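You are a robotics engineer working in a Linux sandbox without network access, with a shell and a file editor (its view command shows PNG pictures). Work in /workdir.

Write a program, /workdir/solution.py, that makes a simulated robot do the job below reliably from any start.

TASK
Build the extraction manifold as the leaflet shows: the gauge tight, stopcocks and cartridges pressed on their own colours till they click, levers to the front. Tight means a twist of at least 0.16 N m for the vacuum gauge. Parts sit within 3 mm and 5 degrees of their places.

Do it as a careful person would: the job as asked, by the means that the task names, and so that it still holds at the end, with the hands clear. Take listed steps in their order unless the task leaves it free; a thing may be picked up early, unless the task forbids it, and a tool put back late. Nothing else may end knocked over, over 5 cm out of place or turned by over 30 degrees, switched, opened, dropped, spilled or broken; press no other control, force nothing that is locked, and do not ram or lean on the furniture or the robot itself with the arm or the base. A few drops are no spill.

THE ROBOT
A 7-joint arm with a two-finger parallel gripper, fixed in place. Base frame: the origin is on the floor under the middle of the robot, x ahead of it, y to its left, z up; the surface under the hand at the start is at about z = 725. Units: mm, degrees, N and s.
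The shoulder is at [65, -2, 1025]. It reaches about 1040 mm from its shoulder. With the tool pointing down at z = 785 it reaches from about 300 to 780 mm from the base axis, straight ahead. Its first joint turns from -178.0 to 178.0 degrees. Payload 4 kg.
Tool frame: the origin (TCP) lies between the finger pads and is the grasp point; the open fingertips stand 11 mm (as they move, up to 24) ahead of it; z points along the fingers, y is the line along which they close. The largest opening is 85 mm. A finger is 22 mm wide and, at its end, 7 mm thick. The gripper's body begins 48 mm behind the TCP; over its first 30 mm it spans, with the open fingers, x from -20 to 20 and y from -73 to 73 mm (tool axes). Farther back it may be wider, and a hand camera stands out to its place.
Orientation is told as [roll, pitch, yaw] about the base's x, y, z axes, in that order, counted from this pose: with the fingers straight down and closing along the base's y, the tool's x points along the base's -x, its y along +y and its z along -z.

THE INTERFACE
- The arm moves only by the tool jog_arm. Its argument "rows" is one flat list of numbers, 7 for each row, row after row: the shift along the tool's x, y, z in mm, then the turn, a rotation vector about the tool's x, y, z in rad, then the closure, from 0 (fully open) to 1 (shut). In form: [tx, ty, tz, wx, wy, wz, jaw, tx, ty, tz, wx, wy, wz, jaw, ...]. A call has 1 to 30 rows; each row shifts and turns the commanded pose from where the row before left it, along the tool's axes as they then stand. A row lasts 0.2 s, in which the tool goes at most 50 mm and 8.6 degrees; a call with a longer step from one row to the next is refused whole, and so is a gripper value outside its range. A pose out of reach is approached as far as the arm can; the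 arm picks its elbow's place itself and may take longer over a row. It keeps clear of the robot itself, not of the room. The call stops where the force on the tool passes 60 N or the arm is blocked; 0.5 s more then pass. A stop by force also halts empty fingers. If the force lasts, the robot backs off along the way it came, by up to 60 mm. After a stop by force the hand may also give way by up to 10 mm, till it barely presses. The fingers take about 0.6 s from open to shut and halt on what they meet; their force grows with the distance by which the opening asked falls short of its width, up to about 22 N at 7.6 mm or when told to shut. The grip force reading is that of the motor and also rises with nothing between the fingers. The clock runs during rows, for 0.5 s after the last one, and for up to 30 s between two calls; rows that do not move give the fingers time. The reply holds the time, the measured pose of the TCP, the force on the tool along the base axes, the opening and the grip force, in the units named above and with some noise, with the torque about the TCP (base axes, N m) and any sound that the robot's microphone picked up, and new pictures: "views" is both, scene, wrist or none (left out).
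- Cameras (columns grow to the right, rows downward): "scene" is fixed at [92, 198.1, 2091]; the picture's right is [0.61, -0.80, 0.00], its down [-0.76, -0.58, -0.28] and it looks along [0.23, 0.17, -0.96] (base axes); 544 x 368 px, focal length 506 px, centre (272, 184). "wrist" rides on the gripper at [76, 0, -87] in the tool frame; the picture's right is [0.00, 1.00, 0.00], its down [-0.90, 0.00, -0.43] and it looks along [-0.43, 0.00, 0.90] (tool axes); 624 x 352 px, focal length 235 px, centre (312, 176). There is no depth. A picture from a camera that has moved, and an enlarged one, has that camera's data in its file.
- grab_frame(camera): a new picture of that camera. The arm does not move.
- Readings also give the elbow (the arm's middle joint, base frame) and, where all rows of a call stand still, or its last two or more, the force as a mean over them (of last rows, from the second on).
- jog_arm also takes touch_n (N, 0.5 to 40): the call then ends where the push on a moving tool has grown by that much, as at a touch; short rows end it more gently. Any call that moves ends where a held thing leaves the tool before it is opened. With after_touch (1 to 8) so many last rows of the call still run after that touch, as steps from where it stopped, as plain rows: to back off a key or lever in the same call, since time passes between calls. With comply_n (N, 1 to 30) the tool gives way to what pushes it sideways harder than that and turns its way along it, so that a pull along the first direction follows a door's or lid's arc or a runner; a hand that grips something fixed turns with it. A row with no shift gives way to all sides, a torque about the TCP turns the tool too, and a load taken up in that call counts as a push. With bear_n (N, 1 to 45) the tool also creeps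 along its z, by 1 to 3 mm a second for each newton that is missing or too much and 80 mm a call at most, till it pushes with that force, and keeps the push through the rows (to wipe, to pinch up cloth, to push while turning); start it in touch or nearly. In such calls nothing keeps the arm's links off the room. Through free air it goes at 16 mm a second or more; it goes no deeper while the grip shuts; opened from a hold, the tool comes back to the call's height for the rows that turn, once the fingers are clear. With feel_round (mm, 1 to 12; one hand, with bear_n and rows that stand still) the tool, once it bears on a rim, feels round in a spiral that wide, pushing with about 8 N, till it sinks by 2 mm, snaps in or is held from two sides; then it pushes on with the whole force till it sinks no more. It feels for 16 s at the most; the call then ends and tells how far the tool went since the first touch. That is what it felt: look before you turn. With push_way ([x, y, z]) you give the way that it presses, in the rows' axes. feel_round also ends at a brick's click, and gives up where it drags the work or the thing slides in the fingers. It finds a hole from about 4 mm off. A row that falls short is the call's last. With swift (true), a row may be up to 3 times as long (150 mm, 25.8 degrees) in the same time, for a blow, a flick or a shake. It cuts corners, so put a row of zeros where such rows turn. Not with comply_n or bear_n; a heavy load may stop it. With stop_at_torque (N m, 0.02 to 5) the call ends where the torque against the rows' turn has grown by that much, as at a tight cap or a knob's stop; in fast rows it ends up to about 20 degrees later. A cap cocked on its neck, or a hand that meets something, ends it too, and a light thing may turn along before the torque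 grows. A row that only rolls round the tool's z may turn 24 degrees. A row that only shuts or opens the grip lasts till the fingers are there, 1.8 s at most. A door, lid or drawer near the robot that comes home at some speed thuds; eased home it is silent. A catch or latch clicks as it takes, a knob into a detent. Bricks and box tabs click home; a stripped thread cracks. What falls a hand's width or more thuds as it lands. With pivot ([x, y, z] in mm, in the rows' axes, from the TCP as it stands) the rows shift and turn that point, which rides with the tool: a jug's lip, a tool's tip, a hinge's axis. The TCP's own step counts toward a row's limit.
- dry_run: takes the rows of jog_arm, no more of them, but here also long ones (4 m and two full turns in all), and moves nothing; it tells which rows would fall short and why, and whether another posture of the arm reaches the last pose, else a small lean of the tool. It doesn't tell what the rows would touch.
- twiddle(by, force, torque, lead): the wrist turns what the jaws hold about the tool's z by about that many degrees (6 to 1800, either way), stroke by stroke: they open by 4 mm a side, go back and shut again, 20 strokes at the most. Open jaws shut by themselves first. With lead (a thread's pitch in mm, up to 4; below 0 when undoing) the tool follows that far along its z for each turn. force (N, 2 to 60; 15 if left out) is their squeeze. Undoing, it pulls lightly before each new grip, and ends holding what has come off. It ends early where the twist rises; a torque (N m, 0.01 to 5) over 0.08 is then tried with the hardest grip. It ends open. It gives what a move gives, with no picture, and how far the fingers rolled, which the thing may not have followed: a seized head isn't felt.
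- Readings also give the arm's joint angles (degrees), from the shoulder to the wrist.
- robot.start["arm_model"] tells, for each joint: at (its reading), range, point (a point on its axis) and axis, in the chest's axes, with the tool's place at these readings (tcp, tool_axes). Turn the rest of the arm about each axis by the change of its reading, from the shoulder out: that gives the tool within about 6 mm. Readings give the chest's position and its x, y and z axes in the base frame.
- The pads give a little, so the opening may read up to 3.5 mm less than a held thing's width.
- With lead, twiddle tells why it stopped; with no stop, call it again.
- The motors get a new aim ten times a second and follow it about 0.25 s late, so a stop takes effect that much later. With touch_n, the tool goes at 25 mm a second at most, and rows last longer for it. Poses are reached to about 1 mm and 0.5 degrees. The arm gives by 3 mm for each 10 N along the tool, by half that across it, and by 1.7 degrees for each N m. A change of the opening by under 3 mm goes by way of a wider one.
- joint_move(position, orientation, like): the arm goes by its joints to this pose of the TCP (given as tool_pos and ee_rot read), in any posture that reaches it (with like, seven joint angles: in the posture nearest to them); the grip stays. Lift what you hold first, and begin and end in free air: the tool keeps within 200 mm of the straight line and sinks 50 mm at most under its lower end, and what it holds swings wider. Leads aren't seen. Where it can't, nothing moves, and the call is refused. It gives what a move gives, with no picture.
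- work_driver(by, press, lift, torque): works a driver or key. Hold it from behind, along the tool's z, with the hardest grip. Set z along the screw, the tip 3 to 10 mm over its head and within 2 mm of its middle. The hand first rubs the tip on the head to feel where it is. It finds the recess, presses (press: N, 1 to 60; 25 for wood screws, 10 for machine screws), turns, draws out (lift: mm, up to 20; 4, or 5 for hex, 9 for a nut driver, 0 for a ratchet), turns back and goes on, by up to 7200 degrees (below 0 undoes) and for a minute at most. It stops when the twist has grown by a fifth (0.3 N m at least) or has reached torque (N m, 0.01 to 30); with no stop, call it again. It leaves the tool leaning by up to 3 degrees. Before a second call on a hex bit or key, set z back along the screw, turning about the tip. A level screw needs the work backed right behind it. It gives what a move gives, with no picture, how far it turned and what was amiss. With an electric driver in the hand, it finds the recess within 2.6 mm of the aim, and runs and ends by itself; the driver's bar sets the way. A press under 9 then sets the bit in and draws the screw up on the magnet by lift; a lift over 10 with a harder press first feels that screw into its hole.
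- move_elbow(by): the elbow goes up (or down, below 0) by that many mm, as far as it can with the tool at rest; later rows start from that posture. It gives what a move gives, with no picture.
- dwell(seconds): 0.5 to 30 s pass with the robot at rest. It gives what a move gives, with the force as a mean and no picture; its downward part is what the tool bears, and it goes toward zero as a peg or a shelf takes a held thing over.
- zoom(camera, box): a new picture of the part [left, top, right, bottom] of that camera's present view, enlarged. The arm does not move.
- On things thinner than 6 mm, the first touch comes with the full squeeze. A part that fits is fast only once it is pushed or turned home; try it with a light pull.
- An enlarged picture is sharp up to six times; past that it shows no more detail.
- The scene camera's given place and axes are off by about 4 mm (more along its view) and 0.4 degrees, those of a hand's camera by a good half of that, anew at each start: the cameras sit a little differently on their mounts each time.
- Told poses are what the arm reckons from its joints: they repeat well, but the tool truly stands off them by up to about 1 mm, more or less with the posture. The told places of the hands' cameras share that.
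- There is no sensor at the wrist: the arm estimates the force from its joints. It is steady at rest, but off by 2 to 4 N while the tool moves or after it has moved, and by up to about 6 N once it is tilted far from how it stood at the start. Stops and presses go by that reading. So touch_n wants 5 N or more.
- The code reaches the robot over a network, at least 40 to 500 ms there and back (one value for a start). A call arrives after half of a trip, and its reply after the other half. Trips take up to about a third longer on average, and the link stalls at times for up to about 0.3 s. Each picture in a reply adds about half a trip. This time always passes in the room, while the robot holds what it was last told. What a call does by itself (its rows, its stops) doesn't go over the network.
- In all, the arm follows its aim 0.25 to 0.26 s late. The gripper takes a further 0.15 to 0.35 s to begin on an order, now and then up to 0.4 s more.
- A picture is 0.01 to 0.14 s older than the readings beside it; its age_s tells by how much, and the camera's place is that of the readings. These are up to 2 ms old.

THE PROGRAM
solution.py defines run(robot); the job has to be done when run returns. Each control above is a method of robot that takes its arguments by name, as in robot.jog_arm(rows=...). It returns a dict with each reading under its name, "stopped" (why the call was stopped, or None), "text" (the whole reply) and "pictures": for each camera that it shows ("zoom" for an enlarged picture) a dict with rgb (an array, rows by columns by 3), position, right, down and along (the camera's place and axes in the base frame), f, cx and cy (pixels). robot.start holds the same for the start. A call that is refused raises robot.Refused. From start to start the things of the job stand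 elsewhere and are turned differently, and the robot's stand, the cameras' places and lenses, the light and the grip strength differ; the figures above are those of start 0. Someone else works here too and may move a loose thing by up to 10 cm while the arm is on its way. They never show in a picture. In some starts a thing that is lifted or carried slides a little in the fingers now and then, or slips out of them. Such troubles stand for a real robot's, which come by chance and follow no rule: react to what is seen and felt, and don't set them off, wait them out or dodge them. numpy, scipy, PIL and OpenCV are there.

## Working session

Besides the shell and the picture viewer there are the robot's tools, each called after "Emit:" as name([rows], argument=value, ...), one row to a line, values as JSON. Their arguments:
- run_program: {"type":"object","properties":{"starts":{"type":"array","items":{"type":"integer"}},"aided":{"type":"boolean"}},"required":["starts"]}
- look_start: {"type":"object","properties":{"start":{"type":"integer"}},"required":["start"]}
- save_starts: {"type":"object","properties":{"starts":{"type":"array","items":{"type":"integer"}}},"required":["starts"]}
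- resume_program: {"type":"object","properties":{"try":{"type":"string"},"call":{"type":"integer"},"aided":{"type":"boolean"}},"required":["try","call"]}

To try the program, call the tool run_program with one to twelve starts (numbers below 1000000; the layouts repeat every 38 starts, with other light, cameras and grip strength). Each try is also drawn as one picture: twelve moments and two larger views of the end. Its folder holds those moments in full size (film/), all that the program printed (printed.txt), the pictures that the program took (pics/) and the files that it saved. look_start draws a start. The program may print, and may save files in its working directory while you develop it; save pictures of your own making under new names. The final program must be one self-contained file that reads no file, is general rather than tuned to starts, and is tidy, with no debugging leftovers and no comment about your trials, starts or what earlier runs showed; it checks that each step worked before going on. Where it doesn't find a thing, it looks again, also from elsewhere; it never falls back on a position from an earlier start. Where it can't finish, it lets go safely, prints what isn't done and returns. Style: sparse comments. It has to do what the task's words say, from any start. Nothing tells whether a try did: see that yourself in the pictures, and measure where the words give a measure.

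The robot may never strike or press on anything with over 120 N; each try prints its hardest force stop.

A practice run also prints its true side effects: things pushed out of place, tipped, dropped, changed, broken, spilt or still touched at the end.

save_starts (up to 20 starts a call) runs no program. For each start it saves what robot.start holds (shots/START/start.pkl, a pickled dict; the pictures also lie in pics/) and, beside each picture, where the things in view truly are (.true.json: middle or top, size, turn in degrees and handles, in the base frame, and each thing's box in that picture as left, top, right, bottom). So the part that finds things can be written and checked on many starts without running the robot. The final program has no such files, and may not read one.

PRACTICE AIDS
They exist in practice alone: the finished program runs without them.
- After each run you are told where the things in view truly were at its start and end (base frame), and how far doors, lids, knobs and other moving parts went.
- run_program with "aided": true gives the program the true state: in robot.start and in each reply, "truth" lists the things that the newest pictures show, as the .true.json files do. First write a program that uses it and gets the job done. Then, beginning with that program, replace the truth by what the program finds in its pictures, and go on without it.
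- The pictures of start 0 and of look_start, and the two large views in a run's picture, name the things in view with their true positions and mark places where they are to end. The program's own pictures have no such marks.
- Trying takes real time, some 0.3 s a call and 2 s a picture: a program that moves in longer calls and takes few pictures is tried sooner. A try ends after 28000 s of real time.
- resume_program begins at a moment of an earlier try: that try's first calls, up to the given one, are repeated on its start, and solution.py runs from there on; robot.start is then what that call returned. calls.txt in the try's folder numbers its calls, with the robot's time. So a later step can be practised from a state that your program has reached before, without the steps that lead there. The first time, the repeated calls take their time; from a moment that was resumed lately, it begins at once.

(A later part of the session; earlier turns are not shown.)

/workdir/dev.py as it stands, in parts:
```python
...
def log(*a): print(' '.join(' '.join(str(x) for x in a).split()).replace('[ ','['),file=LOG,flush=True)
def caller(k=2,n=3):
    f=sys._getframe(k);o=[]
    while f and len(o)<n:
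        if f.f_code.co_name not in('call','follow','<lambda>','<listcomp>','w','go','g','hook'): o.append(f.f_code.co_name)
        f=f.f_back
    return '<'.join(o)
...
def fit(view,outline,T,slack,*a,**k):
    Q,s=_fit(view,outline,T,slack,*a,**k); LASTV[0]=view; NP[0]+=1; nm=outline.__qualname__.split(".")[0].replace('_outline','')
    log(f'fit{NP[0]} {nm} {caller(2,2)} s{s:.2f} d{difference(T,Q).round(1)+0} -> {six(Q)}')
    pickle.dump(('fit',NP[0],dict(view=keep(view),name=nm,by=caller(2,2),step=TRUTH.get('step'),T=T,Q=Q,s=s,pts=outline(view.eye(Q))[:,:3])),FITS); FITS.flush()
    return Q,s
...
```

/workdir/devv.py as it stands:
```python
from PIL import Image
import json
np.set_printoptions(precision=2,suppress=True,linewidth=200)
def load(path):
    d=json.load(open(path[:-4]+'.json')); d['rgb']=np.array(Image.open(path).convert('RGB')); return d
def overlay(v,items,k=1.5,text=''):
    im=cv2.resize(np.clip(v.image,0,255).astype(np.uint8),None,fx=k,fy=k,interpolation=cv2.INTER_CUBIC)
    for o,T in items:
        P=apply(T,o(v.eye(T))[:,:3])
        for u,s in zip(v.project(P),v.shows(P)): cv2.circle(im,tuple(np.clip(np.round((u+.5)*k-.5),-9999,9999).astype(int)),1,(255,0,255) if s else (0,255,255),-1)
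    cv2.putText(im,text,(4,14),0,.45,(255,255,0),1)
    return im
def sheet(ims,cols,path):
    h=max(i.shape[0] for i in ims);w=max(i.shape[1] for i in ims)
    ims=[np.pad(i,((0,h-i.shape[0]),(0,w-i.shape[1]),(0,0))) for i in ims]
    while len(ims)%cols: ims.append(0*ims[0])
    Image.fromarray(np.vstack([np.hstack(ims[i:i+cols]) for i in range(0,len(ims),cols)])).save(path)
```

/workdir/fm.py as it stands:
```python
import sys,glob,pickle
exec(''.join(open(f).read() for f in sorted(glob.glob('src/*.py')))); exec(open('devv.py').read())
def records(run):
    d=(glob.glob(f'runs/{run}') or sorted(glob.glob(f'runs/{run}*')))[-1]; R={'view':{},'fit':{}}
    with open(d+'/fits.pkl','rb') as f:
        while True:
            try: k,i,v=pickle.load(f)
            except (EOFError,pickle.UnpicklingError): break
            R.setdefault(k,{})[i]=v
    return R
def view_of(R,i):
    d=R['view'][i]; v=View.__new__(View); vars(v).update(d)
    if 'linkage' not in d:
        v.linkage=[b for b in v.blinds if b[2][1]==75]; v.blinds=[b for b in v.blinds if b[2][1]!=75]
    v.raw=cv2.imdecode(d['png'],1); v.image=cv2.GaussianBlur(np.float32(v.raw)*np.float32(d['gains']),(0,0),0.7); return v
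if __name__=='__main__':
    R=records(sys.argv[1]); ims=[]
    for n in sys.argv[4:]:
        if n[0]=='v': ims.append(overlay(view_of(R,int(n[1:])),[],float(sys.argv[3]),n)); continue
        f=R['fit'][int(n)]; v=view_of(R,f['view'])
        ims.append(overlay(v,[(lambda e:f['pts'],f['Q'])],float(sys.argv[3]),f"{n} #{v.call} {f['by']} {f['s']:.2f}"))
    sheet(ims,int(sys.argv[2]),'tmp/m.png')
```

Emit:
run_program(starts=[14,15,16,17,18,39,40,46], aided=true)

```text
start 14: the program ran to its end; ended at 661 s after 401 calls; force stops 0; side effects: none; picture: runs/017_start14/film.png
truly, at the start (base frame, mm): vacuum tank middle [316.0, 339.0, 771.0], turned 48.0 degrees; grey tube rack middle [107.0, 446.0, 760.0], turned 139.0 degrees; collection tube middle [51.0, 621.0, 763.0], turned -45.0 degrees; collection tube middle [80.0, 591.0, 763.0], turned -45.0 degrees; collection tube middle [110.0, 561.0, 763.0], turned -45.0 degrees; collection tube middle [140.0, 532.0, 763.0], turned -45.0 degrees; manifold lid middle [245.0, 626.0, 739.0], turned -176.0 degrees; red stopcock middle [453.0, 203.0, 762.0], turned -35.0 degrees; red cartridge middle [466.0, 270.0, 763.0], turned -50.0 degrees; yellow stopcock middle [398.0, 270.0, 762.0], turned -70.0 degrees; yellow cartridge middle [520.0, 206.0, 763.0], turned -50.0 degrees; green stopcock middle [481.0, 170.0, 762.0], turned -20.0 degrees; green cartridge middle [439.0, 302.0, 763.0], turned -50.0 degrees; blue stopcock middle [425.0, 237.0, 762.0], turned -60.0 degrees; blue cartridge middle [493.0, 238.0, 763.0], turned -50.0 degrees; vacuum gauge middle [521.0, 289.0, 760.0], turned -50.0 degrees
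truly, at the end (base frame, mm): vacuum tank middle [316.0, 339.0, 771.0], turned 48.0 degrees; manifold lid middle [293.0, 314.0, 826.0], turned 48.0 degrees; red stopcock middle [255.0, 264.0, 849.0], turned 47.0 degrees; red cartridge middle [251.0, 267.0, 893.0], turned -42.0 degrees; yellow stopcock middle [283.0, 295.0, 849.0], turned 48.0 degrees; yellow cartridge middle [280.0, 299.0, 893.0], turned -21.0 degrees; green stopcock middle [311.0, 326.0, 849.0], turned 48.0 degrees; green cartridge middle [308.0, 330.0, 893.0], turned -63.0 degrees; blue stopcock middle [339.0, 358.0, 849.0], turned 48.0 degrees; blue cartridge middle [336.0, 361.0, 893.0], turned -18.0 degrees; vacuum gauge middle [392.0, 423.0, 774.0], turned 72.0 degrees; white fittings stand middle [482.0, 256.0, 739.0], turned -50.0 degrees; white tube stand middle [95.0, 576.0, 738.0], turned -45.0 degrees; leaflet middle [593.0, 634.0, 858.0], turned -50.0 degrees
The manifold is built.

start 15: the program ran to its end; ended at 635 s after 398 calls; force stops 0; side effects: none; picture: runs/017_start15/film.png
truly, at the start (base frame, mm): vacuum tank middle [232.0, 517.0, 771.0], turned -146.0 degrees; grey tube rack middle [-29.0, 641.0, 760.0], turned -45.0 degrees; collection tube middle [-9.0, 744.0, 763.0], turned -43.0 degrees; collection tube middle [22.0, 715.0, 763.0], turned -43.0 degrees; collection tube middle [53.0, 687.0, 763.0], turned -43.0 degrees; collection tube middle [84.0, 658.0, 763.0], turned -43.0 degrees; manifold lid middle [149.0, 790.0, 739.0], turned 92.0 degrees; red stopcock middle [422.0, 347.0, 762.0], turned -26.0 degrees; red cartridge middle [424.0, 415.0, 763.0], turned -41.0 degrees; yellow stopcock middle [357.0, 405.0, 762.0],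 turned -61.0 degrees; yellow cartridge middle [487.0, 360.0, 763.0], turned -41.0 degrees; green stopcock middle [455.0, 319.0, 762.0], turned -11.0 degrees; green cartridge middle [393.0, 443.0, 763.0], turned -41.0 degrees; blue stopcock middle [389.0, 376.0, 762.0], turned -51.0 degrees; blue cartridge middle [456.0, 387.0, 763.0], turned -41.0 degrees; vacuum gauge middle [476.0, 442.0, 760.0], turned -41.0 degrees
truly, at the end (base frame, mm): vacuum tank middle [232.0, 517.0, 771.0], turned -146.0 degrees; manifold lid middle [260.0, 535.0, 826.0], turned -146.0 degrees; red stopcock middle [310.0, 574.0, 849.0], turned -146.0 degrees; red cartridge middle [312.0, 570.0, 893.0], turned -29.0 degrees; yellow stopcock middle [275.0, 551.0, 849.0], turned -146.0 degrees; yellow cartridge middle [277.0, 547.0, 893.0], turned -37.0 degrees; green stopcock middle [240.0, 528.0, 849.0], turned -148.0 degrees; green cartridge middle [243.0, 524.0, 893.0], turned -28.0 degrees; blue stopcock middle [205.0, 504.0, 849.0], turned -147.0 degrees; blue cartridge middle [208.0, 501.0, 893.0], turned -27.0 degrees; vacuum gauge middle [138.0, 455.0, 774.0], turned -11.0 degrees; white fittings stand middle [443.0, 404.0, 739.0], turned -41.0 degrees; white tube stand middle [38.0, 700.0, 738.0], turned -43.0 degrees; leaflet middle [492.0, 773.0, 858.0], turned -39.0 degrees
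The manifold is built.

start 16: the program ran to its end; ended at 668 s after 432 calls; force stops 0; side effects: none; picture: runs/017_start16/film.png
truly, at the start (base frame, mm): vacuum tank middle [310.0, 424.0, 771.0], turned -121.0 degrees; grey tube rack middle [-36.0, 582.0, 760.0], turned -48.0 degrees; collection tube middle [-24.0, 771.0, 763.0], turned -71.0 degrees; collection tube middle [-10.0, 731.0, 763.0], turned -71.0 degrees; collection tube middle [3.0, 692.0, 763.0], turned -71.0 degrees; collection tube middle [17.0, 652.0, 763.0], turned -71.0 degrees; manifold lid middle [176.0, 569.0, 739.0], turned 107.0 degrees; red stopcock middle [427.0, 223.0, 762.0], turned -48.0 degrees; red cartridge middle [454.0, 285.0, 763.0], turned -63.0 degrees; yellow stopcock middle [387.0, 300.0, 762.0], turned -83.0 degrees; yellow cartridge middle [492.0, 210.0, 763.0], turned -63.0 degrees; green stopcock middle [447.0, 185.0, 762.0], turned -33.0 degrees; green cartridge middle [435.0, 323.0, 763.0], turned -63.0 degrees; blue stopcock middle [407.0, 262.0, 762.0], turned -73.0 degrees; blue cartridge middle [473.0, 248.0, 763.0], turned -63.0 degrees; vacuum gauge middle [511.0, 291.0, 760.0], turned -63.0 degrees
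truly, at the end (base frame, mm): vacuum tank middle [310.0, 424.0, 771.0], turned -121.0 degrees; grey tube rack middle [326.0, 453.0, 773.0], turned -121.0 degrees; manifold lid middle [326.0, 451.0, 826.0], turned -121.0 degrees; red stopcock middle [355.0, 508.0, 849.0], turned -122.0 degrees; red cartridge middle [359.0, 505.0, 893.0], turned -31.0 degrees; yellow stopcock middle [333.0, 472.0, 849.0], turned -121.0 degrees; yellow cartridge middle [337.0, 470.0, 893.0], turned -41.0 degrees; green stopcock middle [311.0, 436.0, 849.0], turned -122.0 degrees; green cartridge middle [315.0, 434.0, 893.0], turned -31.0 degrees; blue stopcock middle [289.0, 400.0, 849.0], turned -121.0 degrees; blue cartridge middle [294.0, 398.0, 893.0], turned -31.0 degrees; vacuum gauge middle [251.0, 327.0, 774.0], turned -19.0 degrees; white fittings stand middle [467.0, 268.0, 739.0], turned -63.0 degrees; leaflet middle [398.0, 723.0, 858.0], turned -46.0 degrees
The manifold is built.

start 17: the program ran to its end; ended at 735 s after 420 calls; force stops 0; side effects: none; picture: runs/017_start17/film.png
truly, at the start (base frame, mm): vacuum tank middle [609.0, 185.0, 771.0], turned 70.0 degrees; grey tube rack middle [475.0, 489.0, 760.0], turned -102.0 degrees; collection tube middle [571.0, 551.0, 763.0], turned -86.0 degrees; collection tube middle [574.0, 509.0, 763.0], turned -86.0 degrees; collection tube middle [577.0, 467.0, 763.0], turned -86.0 degrees; collection tube middle [580.0, 425.0, 763.0], turned -86.0 degrees; manifold lid middle [745.0, 522.0, 739.0], turned -39.0 degrees; red stopcock middle [495.0, -134.0, 762.0], turned -86.0 degrees; red cartridge middle [555.0, -102.0, 763.0], turned -101.0 degrees; yellow stopcock middle [512.0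, -49.0, 762.0], turned -121.0 degrees; yellow cartridge middle [539.0, -184.0, 763.0], turned -101.0 degrees; green stopcock middle [487.0, -177.0, 762.0], turned -71.0 degrees; green cartridge middle [563.0, -61.0, 763.0], turned -101.0 degrees; blue stopcock middle [503.0, -91.0, 762.0], turned -111.0 degrees; blue cartridge middle [547.0, -143.0, 763.0], turned -101.0 degrees; vacuum gauge middle [604.0, -133.0, 760.0], turned -101.0 degrees
truly, at the end (base frame, mm): vacuum tank middle [609.0, 184.0, 771.0], turned 70.0 degrees; grey tube rack middle [598.0, 154.0, 773.0], turned -110.0 degrees; manifold lid middle [597.0, 154.0, 826.0], turned 70.0 degrees; red stopcock middle [580.0, 93.0, 849.0], turned 71.0 degrees; red cartridge middle [575.0, 95.0, 893.0], turned -86.0 degrees; yellow stopcock middle [594.0, 133.0, 849.0], turned 69.0 degrees; yellow cartridge middle [590.0, 134.0, 893.0], turned -87.0 degrees; green stopcock middle [609.0, 172.0, 849.0], turned 70.0 degrees; green cartridge middle [604.0, 174.0, 893.0], turned -87.0 degrees; blue stopcock middle [623.0, 211.0, 849.0], turned 70.0 degrees; blue cartridge middle [619.0, 213.0, 893.0], turned -44.0 degrees; vacuum gauge middle [648.0, 291.0, 774.0], turned 46.0 degrees; white tube stand middle [575.0, 488.0, 738.0], turned -86.0 degrees; leaflet middle [964.0, 173.0, 858.0], turned -88.0 degrees; white fittings stand middle [555.0, -123.0, 739.0], turned -101.0 degrees
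The manifold is built.

start 18: the program ran to its end; ended at 636 s after 384 calls; force stops 0; side effects: none; picture: runs/017_start18/film.png
truly, at the start (base frame, mm): vacuum tank middle [377.0, 442.0, 771.0], turned -124.0 degrees; grey tube rack middle [71.0, 537.0, 760.0], turned -38.0 degrees; collection tube middle [85.0, 641.0, 763.0], turned -44.0 degrees; collection tube middle [116.0, 612.0, 763.0], turned -44.0 degrees; collection tube middle [146.0, 583.0, 763.0], turned -44.0 degrees; collection tube middle [176.0, 553.0, 763.0], turned -44.0 degrees; manifold lid middle [225.0, 656.0, 739.0], turned 146.0 degrees; red stopcock middle [463.0, 238.0, 762.0], turned -34.0 degrees; red cartridge middle [474.0, 305.0, 763.0], turned -49.0 degrees; yellow stopcock middle [406.0, 303.0, 762.0], turned -69.0 degrees; yellow cartridge middle [529.0, 241.0, 763.0], turned -49.0 degrees; green stopcock middle [492.0, 205.0, 762.0], turned -19.0 degrees; green cartridge middle [447.0, 336.0, 763.0], turned -49.0 degrees; blue stopcock middle [434.0, 271.0, 762.0], turned -59.0 degrees; blue cartridge middle [502.0, 273.0, 763.0], turned -49.0 degrees; vacuum gauge middle [529.0, 324.0, 760.0], turned -49.0 degrees
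truly, at the end (base frame, mm): vacuum tank middle [376.0, 441.0, 771.0], turned -125.0 degrees; grey tube rack middle [396.0, 469.0, 773.0], turned -125.0 degrees; manifold lid middle [396.0, 468.0, 826.0], turned -125.0 degrees; red stopcock middle [428.0, 523.0, 849.0], turned -124.0 degrees; red cartridge middle [432.0, 520.0, 893.0], turned -35.0 degrees; yellow stopcock middle [404.0, 488.0, 849.0], turned -124.0 degrees; yellow cartridge middle [408.0, 486.0, 893.0], turned -35.0 degrees; green stopcock middle [380.0, 454.0, 849.0], turned -126.0 degrees; green cartridge middle [384.0, 451.0, 893.0], turned -35.0 degrees; blue stopcock middle [356.0, 419.0, 849.0], turned -125.0 degrees; blue cartridge middle [360.0, 417.0, 893.0], turned -35.0 degrees; vacuum gauge middle [312.0, 349.0, 774.0], turned 73.0 degrees; white fittings stand middle [491.0, 291.0, 739.0], turned -49.0 degrees; white tube stand middle [131.0, 596.0, 738.0], turned -44.0 degrees; leaflet middle [649.0, 675.0, 858.0], turned -39.0 degrees
The manifold is built.

start 39: the program ran to its end; ended at 636 s after 404 calls; force stops 0; side effects: none; picture: runs/017_start39/film.png
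truly, at the start (base frame, mm): vacuum tank middle [318.0, 547.0, 771.0], turned 134.0 degrees; grey tube rack middle [197.0, 361.0, 760.0], turned 147.0 degrees; collection tube middle [77.0, 624.0, 763.0], turned -48.0 degrees; collection tube middle [106.0, 593.0, 763.0], turned -48.0 degrees; collection tube middle [134.0, 562.0, 763.0], turned -48.0 degrees; collection tube middle [162.0, 531.0, 763.0], turned -48.0 degrees; manifold lid middle [193.0, 777.0, 739.0], turned 64.0 degrees; red stopcock middle [494.0, 120.0, 762.0], turned -22.0 degrees; red cartridge middle [491.0, 188.0, 763.0], turned -37.0 degrees; yellow stopcock middle [425.0, 172.0, 762.0], turned -57.0 degrees; yellow cartridge middle [558.0, 138.0, 763.0], turned -37.0 degrees; green stopcock middle [529.0, 95.0, 762.0], turned -7.0 degrees; green cartridge middle [458.0, 213.0, 763.0], turned -37.0 degrees; blue stopcock middle [459.0, 146.0, 762.0], turned -47.0 degrees; blue cartridge middle [525.0, 163.0, 763.0], turned -37.0 degrees; vacuum gauge middle [541.0, 219.0, 760.0], turned -37.0 degrees
truly, at the end (base frame, mm): vacuum tank middle [318.0, 547.0, 771.0], turned 134.0 degrees; grey tube rack middle [342.0, 523.0, 773.0], turned 133.0 degrees; manifold lid middle [341.0, 523.0, 826.0], turned 134.0 degrees; red stopcock middle [388.0, 481.0, 849.0], turned 135.0 degrees; red cartridge middle [384.0, 478.0, 893.0], turned -28.0 degrees; yellow stopcock middle [359.0, 511.0, 849.0], turned 134.0 degrees; yellow cartridge middle [355.0, 508.0, 893.0], turned 15.0 degrees; green stopcock middle [329.0, 542.0, 849.0], turned 134.0 degrees; green cartridge middle [326.0, 538.0, 893.0], turned -17.0 degrees; blue stopcock middle [300.0, 572.0, 849.0], turned 134.0 degrees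; blue cartridge middle [297.0, 569.0, 893.0], turned 15.0 degrees; vacuum gauge middle [240.0, 629.0, 774.0], turned 93.0 degrees; white tube stand middle [120.0, 577.0, 738.0], turned -47.0 degrees; leaflet middle [536.0, 657.0, 858.0], turned -58.0 degrees
The manifold is built.

start 40: the program ran to its end; ended at 235 s after 146 calls; force stops 0; side effects: spe tube2 is still touched; picture: runs/017_start40/film.png
truly, at the start (base frame, mm): vacuum tank middle [348.0, 455.0, 771.0], turned 124.0 degrees; grey tube rack middle [29.0, 613.0, 760.0], turned -43.0 degrees; collection tube middle [104.0, 668.0, 763.0], turned -42.0 degrees; collection tube middle [135.0, 640.0, 763.0], turned -42.0 degrees; collection tube middle [166.0, 611.0, 763.0], turned -42.0 degrees; collection tube middle [198.0, 583.0, 763.0], turned -42.0 degrees; manifold lid middle [195.0, 793.0, 739.0], turned -116.0 degrees; red stopcock middle [506.0, 211.0, 762.0], turned -18.0 degrees; red cartridge middle [498.0, 279.0, 763.0], turned -33.0 degrees; yellow stopcock middle [433.0, 259.0, 762.0], turned -53.0 degrees; yellow cartridge middle [569.0, 233.0, 763.0], turned -33.0 degrees; green stopcock middle [542.0, 188.0, 762.0], turned -3.0 degrees; green cartridge middle [463.0, 302.0, 763.0], turned -33.0 degrees; blue stopcock middle [469.0, 235.0, 762.0], turned -43.0 degrees; blue cartridge middle [533.0, 256.0, 763.0], turned -33.0 degrees; vacuum gauge middle [545.0, 313.0, 760.0], turned -33.0 degrees
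truly, at the end (base frame, mm): vacuum tank middle [348.0, 455.0, 771.0], turned 124.0 degrees; grey tube rack middle [367.0, 428.0, 773.0], turned -55.0 degrees; collection tube middle [104.0, 668.0, 763.0], turned -42.0 degrees; collection tube middle [135.0, 640.0, 763.0], turned -42.0 degrees; collection tube middle [369.0, 426.0, 910.0], turned -71.0 degrees; collection tube middle [331.0, 480.0, 775.0], turned -56.0 degrees; manifold lid middle [195.0, 793.0, 739.0], turned -116.0 degrees; red stopcock middle [506.0, 211.0, 762.0], turned -18.0 degrees; red cartridge middle [498.0, 279.0, 763.0], turned -33.0 degrees; yellow stopcock middle [433.0, 259.0, 762.0], turned -53.0 degrees; yellow cartridge middle [569.0, 233.0, 763.0], turned -33.0 degrees; green stopcock middle [542.0, 188.0, 762.0], turned -3.0 degrees; green cartridge middle [463.0, 302.0, 763.0], turned -33.0 degrees; blue stopcock middle [469.0, 235.0, 762.0], turned -43.0 degrees; blue cartridge middle [533.0, 256.0, 763.0], turned -33.0 degrees; vacuum gauge middle [284.0, 549.0, 774.0], turned 88.0 degrees
tube 2: the rack doesn't sit in the tank
tube 2: the rack doesn't sit in the tank
tube 2: the rack doesn't sit in the tank
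Not done: tube 2, tube 3, tube 4, lid, red stopcock, yellow stopcock, green stopcock, blue stopcock, red cartridge, yellow cartridge, green cartridge, blue cartridge

start 46: the program ran to its end; ended at 712 s after 455 calls; force stops 0; side effects: none; picture: runs/017_start46/film.png
truly, at the start (base frame, mm): vacuum tank middle [443.0, 480.0, 771.0], turned 42.0 degrees; grey tube rack middle [57.0, 698.0, 760.0], turned 146.0 degrees; collection tube middle [231.0, 615.0, 763.0], turned -38.0 degrees; collection tube middle [264.0, 589.0, 763.0], turned -38.0 degrees; collection tube middle [297.0, 563.0, 763.0], turned -38.0 degrees; collection tube middle [330.0, 537.0, 763.0], turned -38.0 degrees; manifold lid middle [271.0, 800.0, 739.0], turned -11.0 degrees; red stopcock middle [490.0, 140.0, 762.0], turned -32.0 degrees; red cartridge middle [500.0, 207.0, 763.0], turned -47.0 degrees; yellow stopcock middle [432.0, 204.0, 762.0], turned -67.0 degrees; yellow cartridge middle [557.0, 146.0, 763.0], turned -47.0 degrees; green stopcock middle [520.0, 109.0, 762.0], turned -17.0 degrees; green cartridge middle [471.0, 238.0, 763.0], turned -47.0 degrees; blue stopcock middle [460.0, 172.0, 762.0], turned -57.0 degrees; blue cartridge middle [528.0, 177.0, 763.0], turned -47.0 degrees; vacuum gauge middle [554.0, 229.0, 760.0], turned -47.0 degrees
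truly, at the end (base frame, mm): vacuum tank middle [443.0, 480.0, 771.0], turned 42.0 degrees; grey tube rack middle [418.0, 456.0, 773.0], turned 42.0 degrees; manifold lid middle [418.0, 457.0, 826.0], turned 42.0 degrees; red stopcock middle [375.0, 411.0, 849.0], turned 42.0 degrees; red cartridge middle [371.0, 415.0, 893.0], turned -27.0 degrees; yellow stopcock middle [406.0, 439.0, 849.0], turned 42.0 degrees; yellow cartridge middle [402.0, 443.0, 893.0], turned -19.0 degrees; green stopcock middle [437.0, 468.0, 849.0], turned 43.0 degrees; green cartridge middle [433.0, 471.0, 893.0], turned -19.0 degrees; blue stopcock middle [468.0, 496.0, 849.0], turned 43.0 degrees; blue cartridge middle [465.0, 500.0, 893.0], turned -19.0 degrees; vacuum gauge middle [526.0, 556.0, 774.0], turned 0.0 degrees; leaflet middle [662.0, 650.0, 858.0], turned -39.0 degrees; white tube stand middle [280.0, 576.0, 738.0], turned -38.0 degrees; white fittings stand middle [516.0, 194.0, 739.0], turned -47.0 degrees
The manifold is built.
```

```bash
cd /workdir; for d in runs/017*; do echo "## $d $(grep -E "LEVER|PERTURB|=== .*stopc" $d/log.txt | sed 's/=== \(.\).*/|\1/; s/LEVER //; s/PERTURB \(.\{1,5\}\).*/P\1/' | tr '\n' ' ')"; grep -E "SLID|!!!|feel_|true tilt [2-9]|true tilt [0-9][0-9]" $d/log.txt | cut -c1-150; done; grep -E "deck|tank sight" runs/017_start40/log.txt | tail -9 | cut -c1-150; cat > tmp/low.py <<'E'
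import sys,glob,re,numpy as np
D={}
for p in sys.argv[1:]:
  for d in sorted(glob.glob(f'runs/{p}*')):
    st=''
    for l in open(d+'/log.txt'):
        if l.startswith('==='): st=[k for k in('stopcock','cartridge','tube','gauge','rack','lid','find','read') if k in l][0]
        m=re.match(r'fit(\d+) (\w+) (\w+)<\S+ s(\S+)',l)
        if m and m[3] in('pick','confirm','sight_deck','fit_lid','read_tray'): D.setdefault((m[3],st),[]).append((float(m[4]),d[5:].replace('start',''),m[1]))
for k in sorted(D): a=sorted(D[k]); print(*k,len(a),'med',a[len(a)//2][0],*[f'{s}@{r}:{n}' for s,r,n in a[:4]])
E
python3 tmp/low.py 017
```

```text
## runs/017_start14 |r -0.5 |y P-15.0 14.4 14.7 |g -0.2 |b P12.32 -12.4 -12.9 
#95 199.0 6 press<insert bear_=9,feel_=4 [294.2,312.0,812.0] [-0.9,0.3,138.4] F[0.2,1.2,-0.7] M0.02 w16.0 j32,117,-66 >> the tool went since the first
HOLD tube 3 SLID [-0.1 -0.7 1.1 0. 0.3 0. ] tilt 0.3 err [-0.5 -0.1 -1.3] yaw -179.9 true tilt 1
## runs/017_start15 |r 0.1 |y 0.8 |g P-15.0 15.4 15.5 |b P15.0 -14.5 -15.0 
## runs/017_start16 |r -0.3 |y P15.0 -15.5 -15.5 |g P3.245 -3.6 -3.5 |b 0.8 
HOLD tube 4 SLID [0.2 0. -1.6 0. 0.6 0. ] tilt 0.8 err [-0.2 0.3 0.4] yaw 179.7 true tilt 1
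HOLD yellow cartridge SLID [0. -0.1 -1.7 0. 0.1 0. ] tilt 0.2 err [-0.5 0.5 -0.3] yaw 8.1 true tilt 0
## runs/017_start17 |r -13.2 -13.4 |y -0.2 |g 0.3 |b 0.6 
HOLD lid SLID [-1.7 0.1 5.1 0. 0.6 0. ] tilt 0.5 err [0.2 0.5 -0.6] yaw 0.3 true tilt 0
HOLD red stopcock SLID [-0.3 0.2 -2.5 0. 1.4 0. ] tilt 1.3 err [0.6 2.1 0.4] yaw 12.3 true tilt 1
## runs/017_start18 |r P15.0 -14.9 -15.1 |y P14.01 -14.1 -14.2 |g -0.3 |b -0.1 
#198 353.4 6 press<insert bear_=9,feel_=4 [395.4,467.9,852.7] [0.0,-0.3,-125.0] F[-0.6,0.1,-2.2] M0.03 w25.9 j18,74,11 >> the tool went since the firs
## runs/017_start39 |r P15.0 -15.6 -15.9 |y 0.1 |g P-0.07 -0.2 |b P-3.35 3.2 3.4 
## runs/017_start40 
!!! tube 2 Trouble("the rack doesn't sit in the tank") [('fit_tube', 1240), ('sight_deck', 1229)]
!!! tube 2 Trouble("the rack doesn't sit in the tank") [('fit_tube', 1240), ('sight_deck', 1229)]
!!! tube 2 Trouble("the rack doesn't sit in the tank") [('fit_tube', 1240), ('sight_deck', 1229)]
## runs/017_start46 |r P-15.0 13.4 13.5 |y P-15.0 13.9 13.9 |g P5.131 -5.5 -5.4 |b P15.0 -15.3 -15.6 
HOLD gauge tilt 2.0 err [0.4 -0.6 -0.2] yaw -0.4 true tilt 2
HOLD tube 3 SLID [0. 0.1 -1.3 0. -0.1 0. ] tilt 0.1 err [-0.1 0. -0.4] yaw 179.5 true tilt 0
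HOLD red stopcock SLID [-0.5 -0.1 -2.1 0. 2.1 0. ] tilt 1.9 err [-1. -1. -0.5] yaw -13.4 true tilt 1
fit69 tank sight<bring s0.57 d[1.4 0.1 0.2 0. 0. -0.1] -> [365.7 429. 724.9 124.2 0. ]
fit74 rack_deck sight_deck<fit_tube s0.17 d[-0.2 0.1 0.6 0. 0. 0.1] -> [379. 410.8 738.3 -55.6 0. ]
!!! tube 2 Trouble("the rack doesn't sit in the tank") [('fit_tube', 1240), ('sight_deck', 1229)]
fit75 tank sight<bring s0.91 d[-2.8 -0.1 -0.2 0. 0. 0. ] -> [380.3 407.8 724.8 124.2 0. ]
fit77 rack_deck sight_deck<fit_tube s0.10 d[0.4 0.1 0.4 0. 0. 0.1] -> [381.1 408.1 737.9 -55.6 0. ]
!!! tube 2 Trouble("the rack doesn't sit in the tank") [('fit_tube', 1240), ('sight_deck', 1229)]
fit78 tank sight<bring s0.88 d[-3.8 0.1 0. 0. 0. 0. ] -> [382.3 404.6 724.8 124.2 0. ]
fit80 rack_deck sight_deck<fit_tube s0.13 d[0.1 0.1 0.5 0. 0. 0.1] -> [383. 405.1 738. -55.6 0. ]
!!! tube 2 Trouble("the rack doesn't sit in the tank") [('fit_tube', 1240), ('sight_deck', 1229)]
confirm cartridge 28 med 0.7 0.49@017_16:146 0.49@017_16:153 0.5@017_16:160 0.54@017_18:148
confirm stopcock 28 med 0.76 0.65@017_14:115 0.67@017_15:112 0.67@017_39:137 0.68@017_14:125
confirm tube 29 med 0.87 0.72@017_39:68 0.75@017_16:78 0.81@017_15:64 0.81@017_17:70
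fit_lid lid 7 med 0.99 0.99@017_14:89 0.99@017_15:86 0.99@017_18:84 0.99@017_39:101
pick cartridge 56 med 0.95 0.66@017_16:149 0.68@017_46:170 0.71@017_39:161 0.84@017_14:135
pick gauge 16 med 1.0 0.75@017_39:45 0.77@017_15:36 0.78@017_40:44 0.85@017_14:42
pick lid 7 med 0.99 0.97@017_17:115 0.99@017_14:85 0.99@017_15:82 0.99@017_16:91
pick rack 8 med 0.79 0.64@017_46:50 0.72@017_15:44 0.72@017_40:52 0.76@017_18:39
pick stopcock 56 med 0.85 0.43@017_18:87 0.43@017_46:143 0.44@017_17:122 0.46@017_14:92
pick tube 60 med 0.83 0.62@017_16:57 0.64@017_15:59 0.64@017_39:63 0.69@017_46:81
read_tray read 32 med 0.91 0.87@017_15:31 0.87@017_17:35 0.88@017_46:37 0.89@017_14:36
sight_deck rack 8 med 0.91 0.81@017_15:48 0.83@017_14:51 0.86@017_39:57 0.88@017_16:51
sight_deck tube 32 med 0.82 0.1@017_40:77 0.13@017_40:80 0.17@017_40:74 0.5@017_16:85
```

```bash
cd /workdir && grep -E "^fit(69|7[0-4]) " runs/017_start40/log.txt | cut -c1-120; grep -B4 -A1 "feel_" runs/017_start14/log.txt runs/017_start18/log.txt -h | cut -c1-260; python3 fm.py 017_start40 2 1.2 69 75
```

```text
fit69 tank sight<bring s0.57 d[1.4 0.1 0.2 0. 0. -0.1] -> [365.7 429. 724.9 124.2 0. ]
fit70 tank <genexpr><recognise s0.90 d[0. 0.6 0.2 0. 0. 0.2] -> [378.6 410.1 724.9 124.2 0. ]
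fit71 tank <genexpr><recognise s0.90 d[0. -0.7 0.2 0. 0. 0.2] -> [374.7 415.8 724.9 124.2 0. ]
fit72 tank <genexpr><recognise s0.90 d[0. 0. 0.2 0. 0. 0.2] -> [371.6 420.4 724.9 124.2 0. ]
fit73 carried track<check_hold s0.84 d[0. 0. 0.2 0. 0.1 0. ] -> [355.5 445.7 889.9 -55.6 0.2]
fit74 rack_deck sight_deck<fit_tube s0.17 d[-0.2 0.1 0.6 0. 0. 0.1] -> [379. 410.8 738.3 -55.6 0. ]
#91 181.3 1 lower<insert [294.2,314.3,899.5] [0.0,0.1,137.8] F[-0.2,-0.2,-0.7] M0.18 w16.0 j41,111,-74
#92 182.9 5 align<lower [294.4,313.3,895.0] [0.0,0.0,137.8] F[-0.7,0.9,-0.4] M0.14 w16.0 j41,111,-74
#93 184.4 4 align<lower [295.1,314.0,894.5] [0.0,0.0,138.3] F[-1.1,0.8,0.1] M0.07 w16.0 j40,111,-73
#94 186.8 26 lower<insert touch=7 [294.5,314.4,887.8] [-0.4,0.1,138.3] F[-1.0,0.8,0.4] M-0.09 w16.0 j40,112,-73 >> TOUCH
#95 199.0 6 press<insert bear_=9,feel_=4 [294.2,312.0,812.0] [-0.9,0.3,138.4] F[0.2,1.2,-0.7] M0.02 w16.0 j32,117,-66 >> the tool went since the first touch: [-1.0,-2.6,0.3] | stopped in row 6: it sank and bears again,or is held from two sides; the commanded p
#96 199.8 1 insert<fit_rack touch=7 [294.1,312.2,811.2] [-0.7,0.3,138.4] F[0.2,1.0,2.8] M0.12 w16.0 j32,117,-66
--
#194 339.1 5 align<lower [395.9,469.9,861.1] [0.4,-0.2,-125.4] F[-0.6,-1.0,-2.0] M0.23 w25.9 j19,73,11
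#195 340.6 4 align<lower [395.0,468.6,861.7] [0.4,-0.1,-125.0] F[0.1,0.1,-2.1] M0.07 w25.9 j19,73,11
#196 342.1 4 align<lower [394.9,469.6,861.4] [0.4,-0.1,-125.5] F[-0.1,0.6,-2.1] M0.12 w25.9 j19,73,10
#197 345.1 11 lower<insert touch=7 [395.0,469.2,854.9] [0.2,0.4,-125.3] F[-0.2,-0.3,-2.1] M0.07 w25.9 j19,74,11 >> TOUCH
#198 353.4 6 press<insert bear_=9,feel_=4 [395.4,467.9,852.7] [0.0,-0.3,-125.0] F[-0.6,0.1,-2.2] M0.03 w25.9 j18,74,11 >> the tool went since the first touch: [0.1,-1.2,-2.1] | stopped in row 6: it sank and bears again,or is held from two sides; the commanded 
#199 354.7 3 insert<fit_lid touch=7 [395.9,468.8,852.2] [0.0,-0.2,-124.9] F[-0.8,-1.2,2.6] M0.01 w25.9 j18,74,11
```

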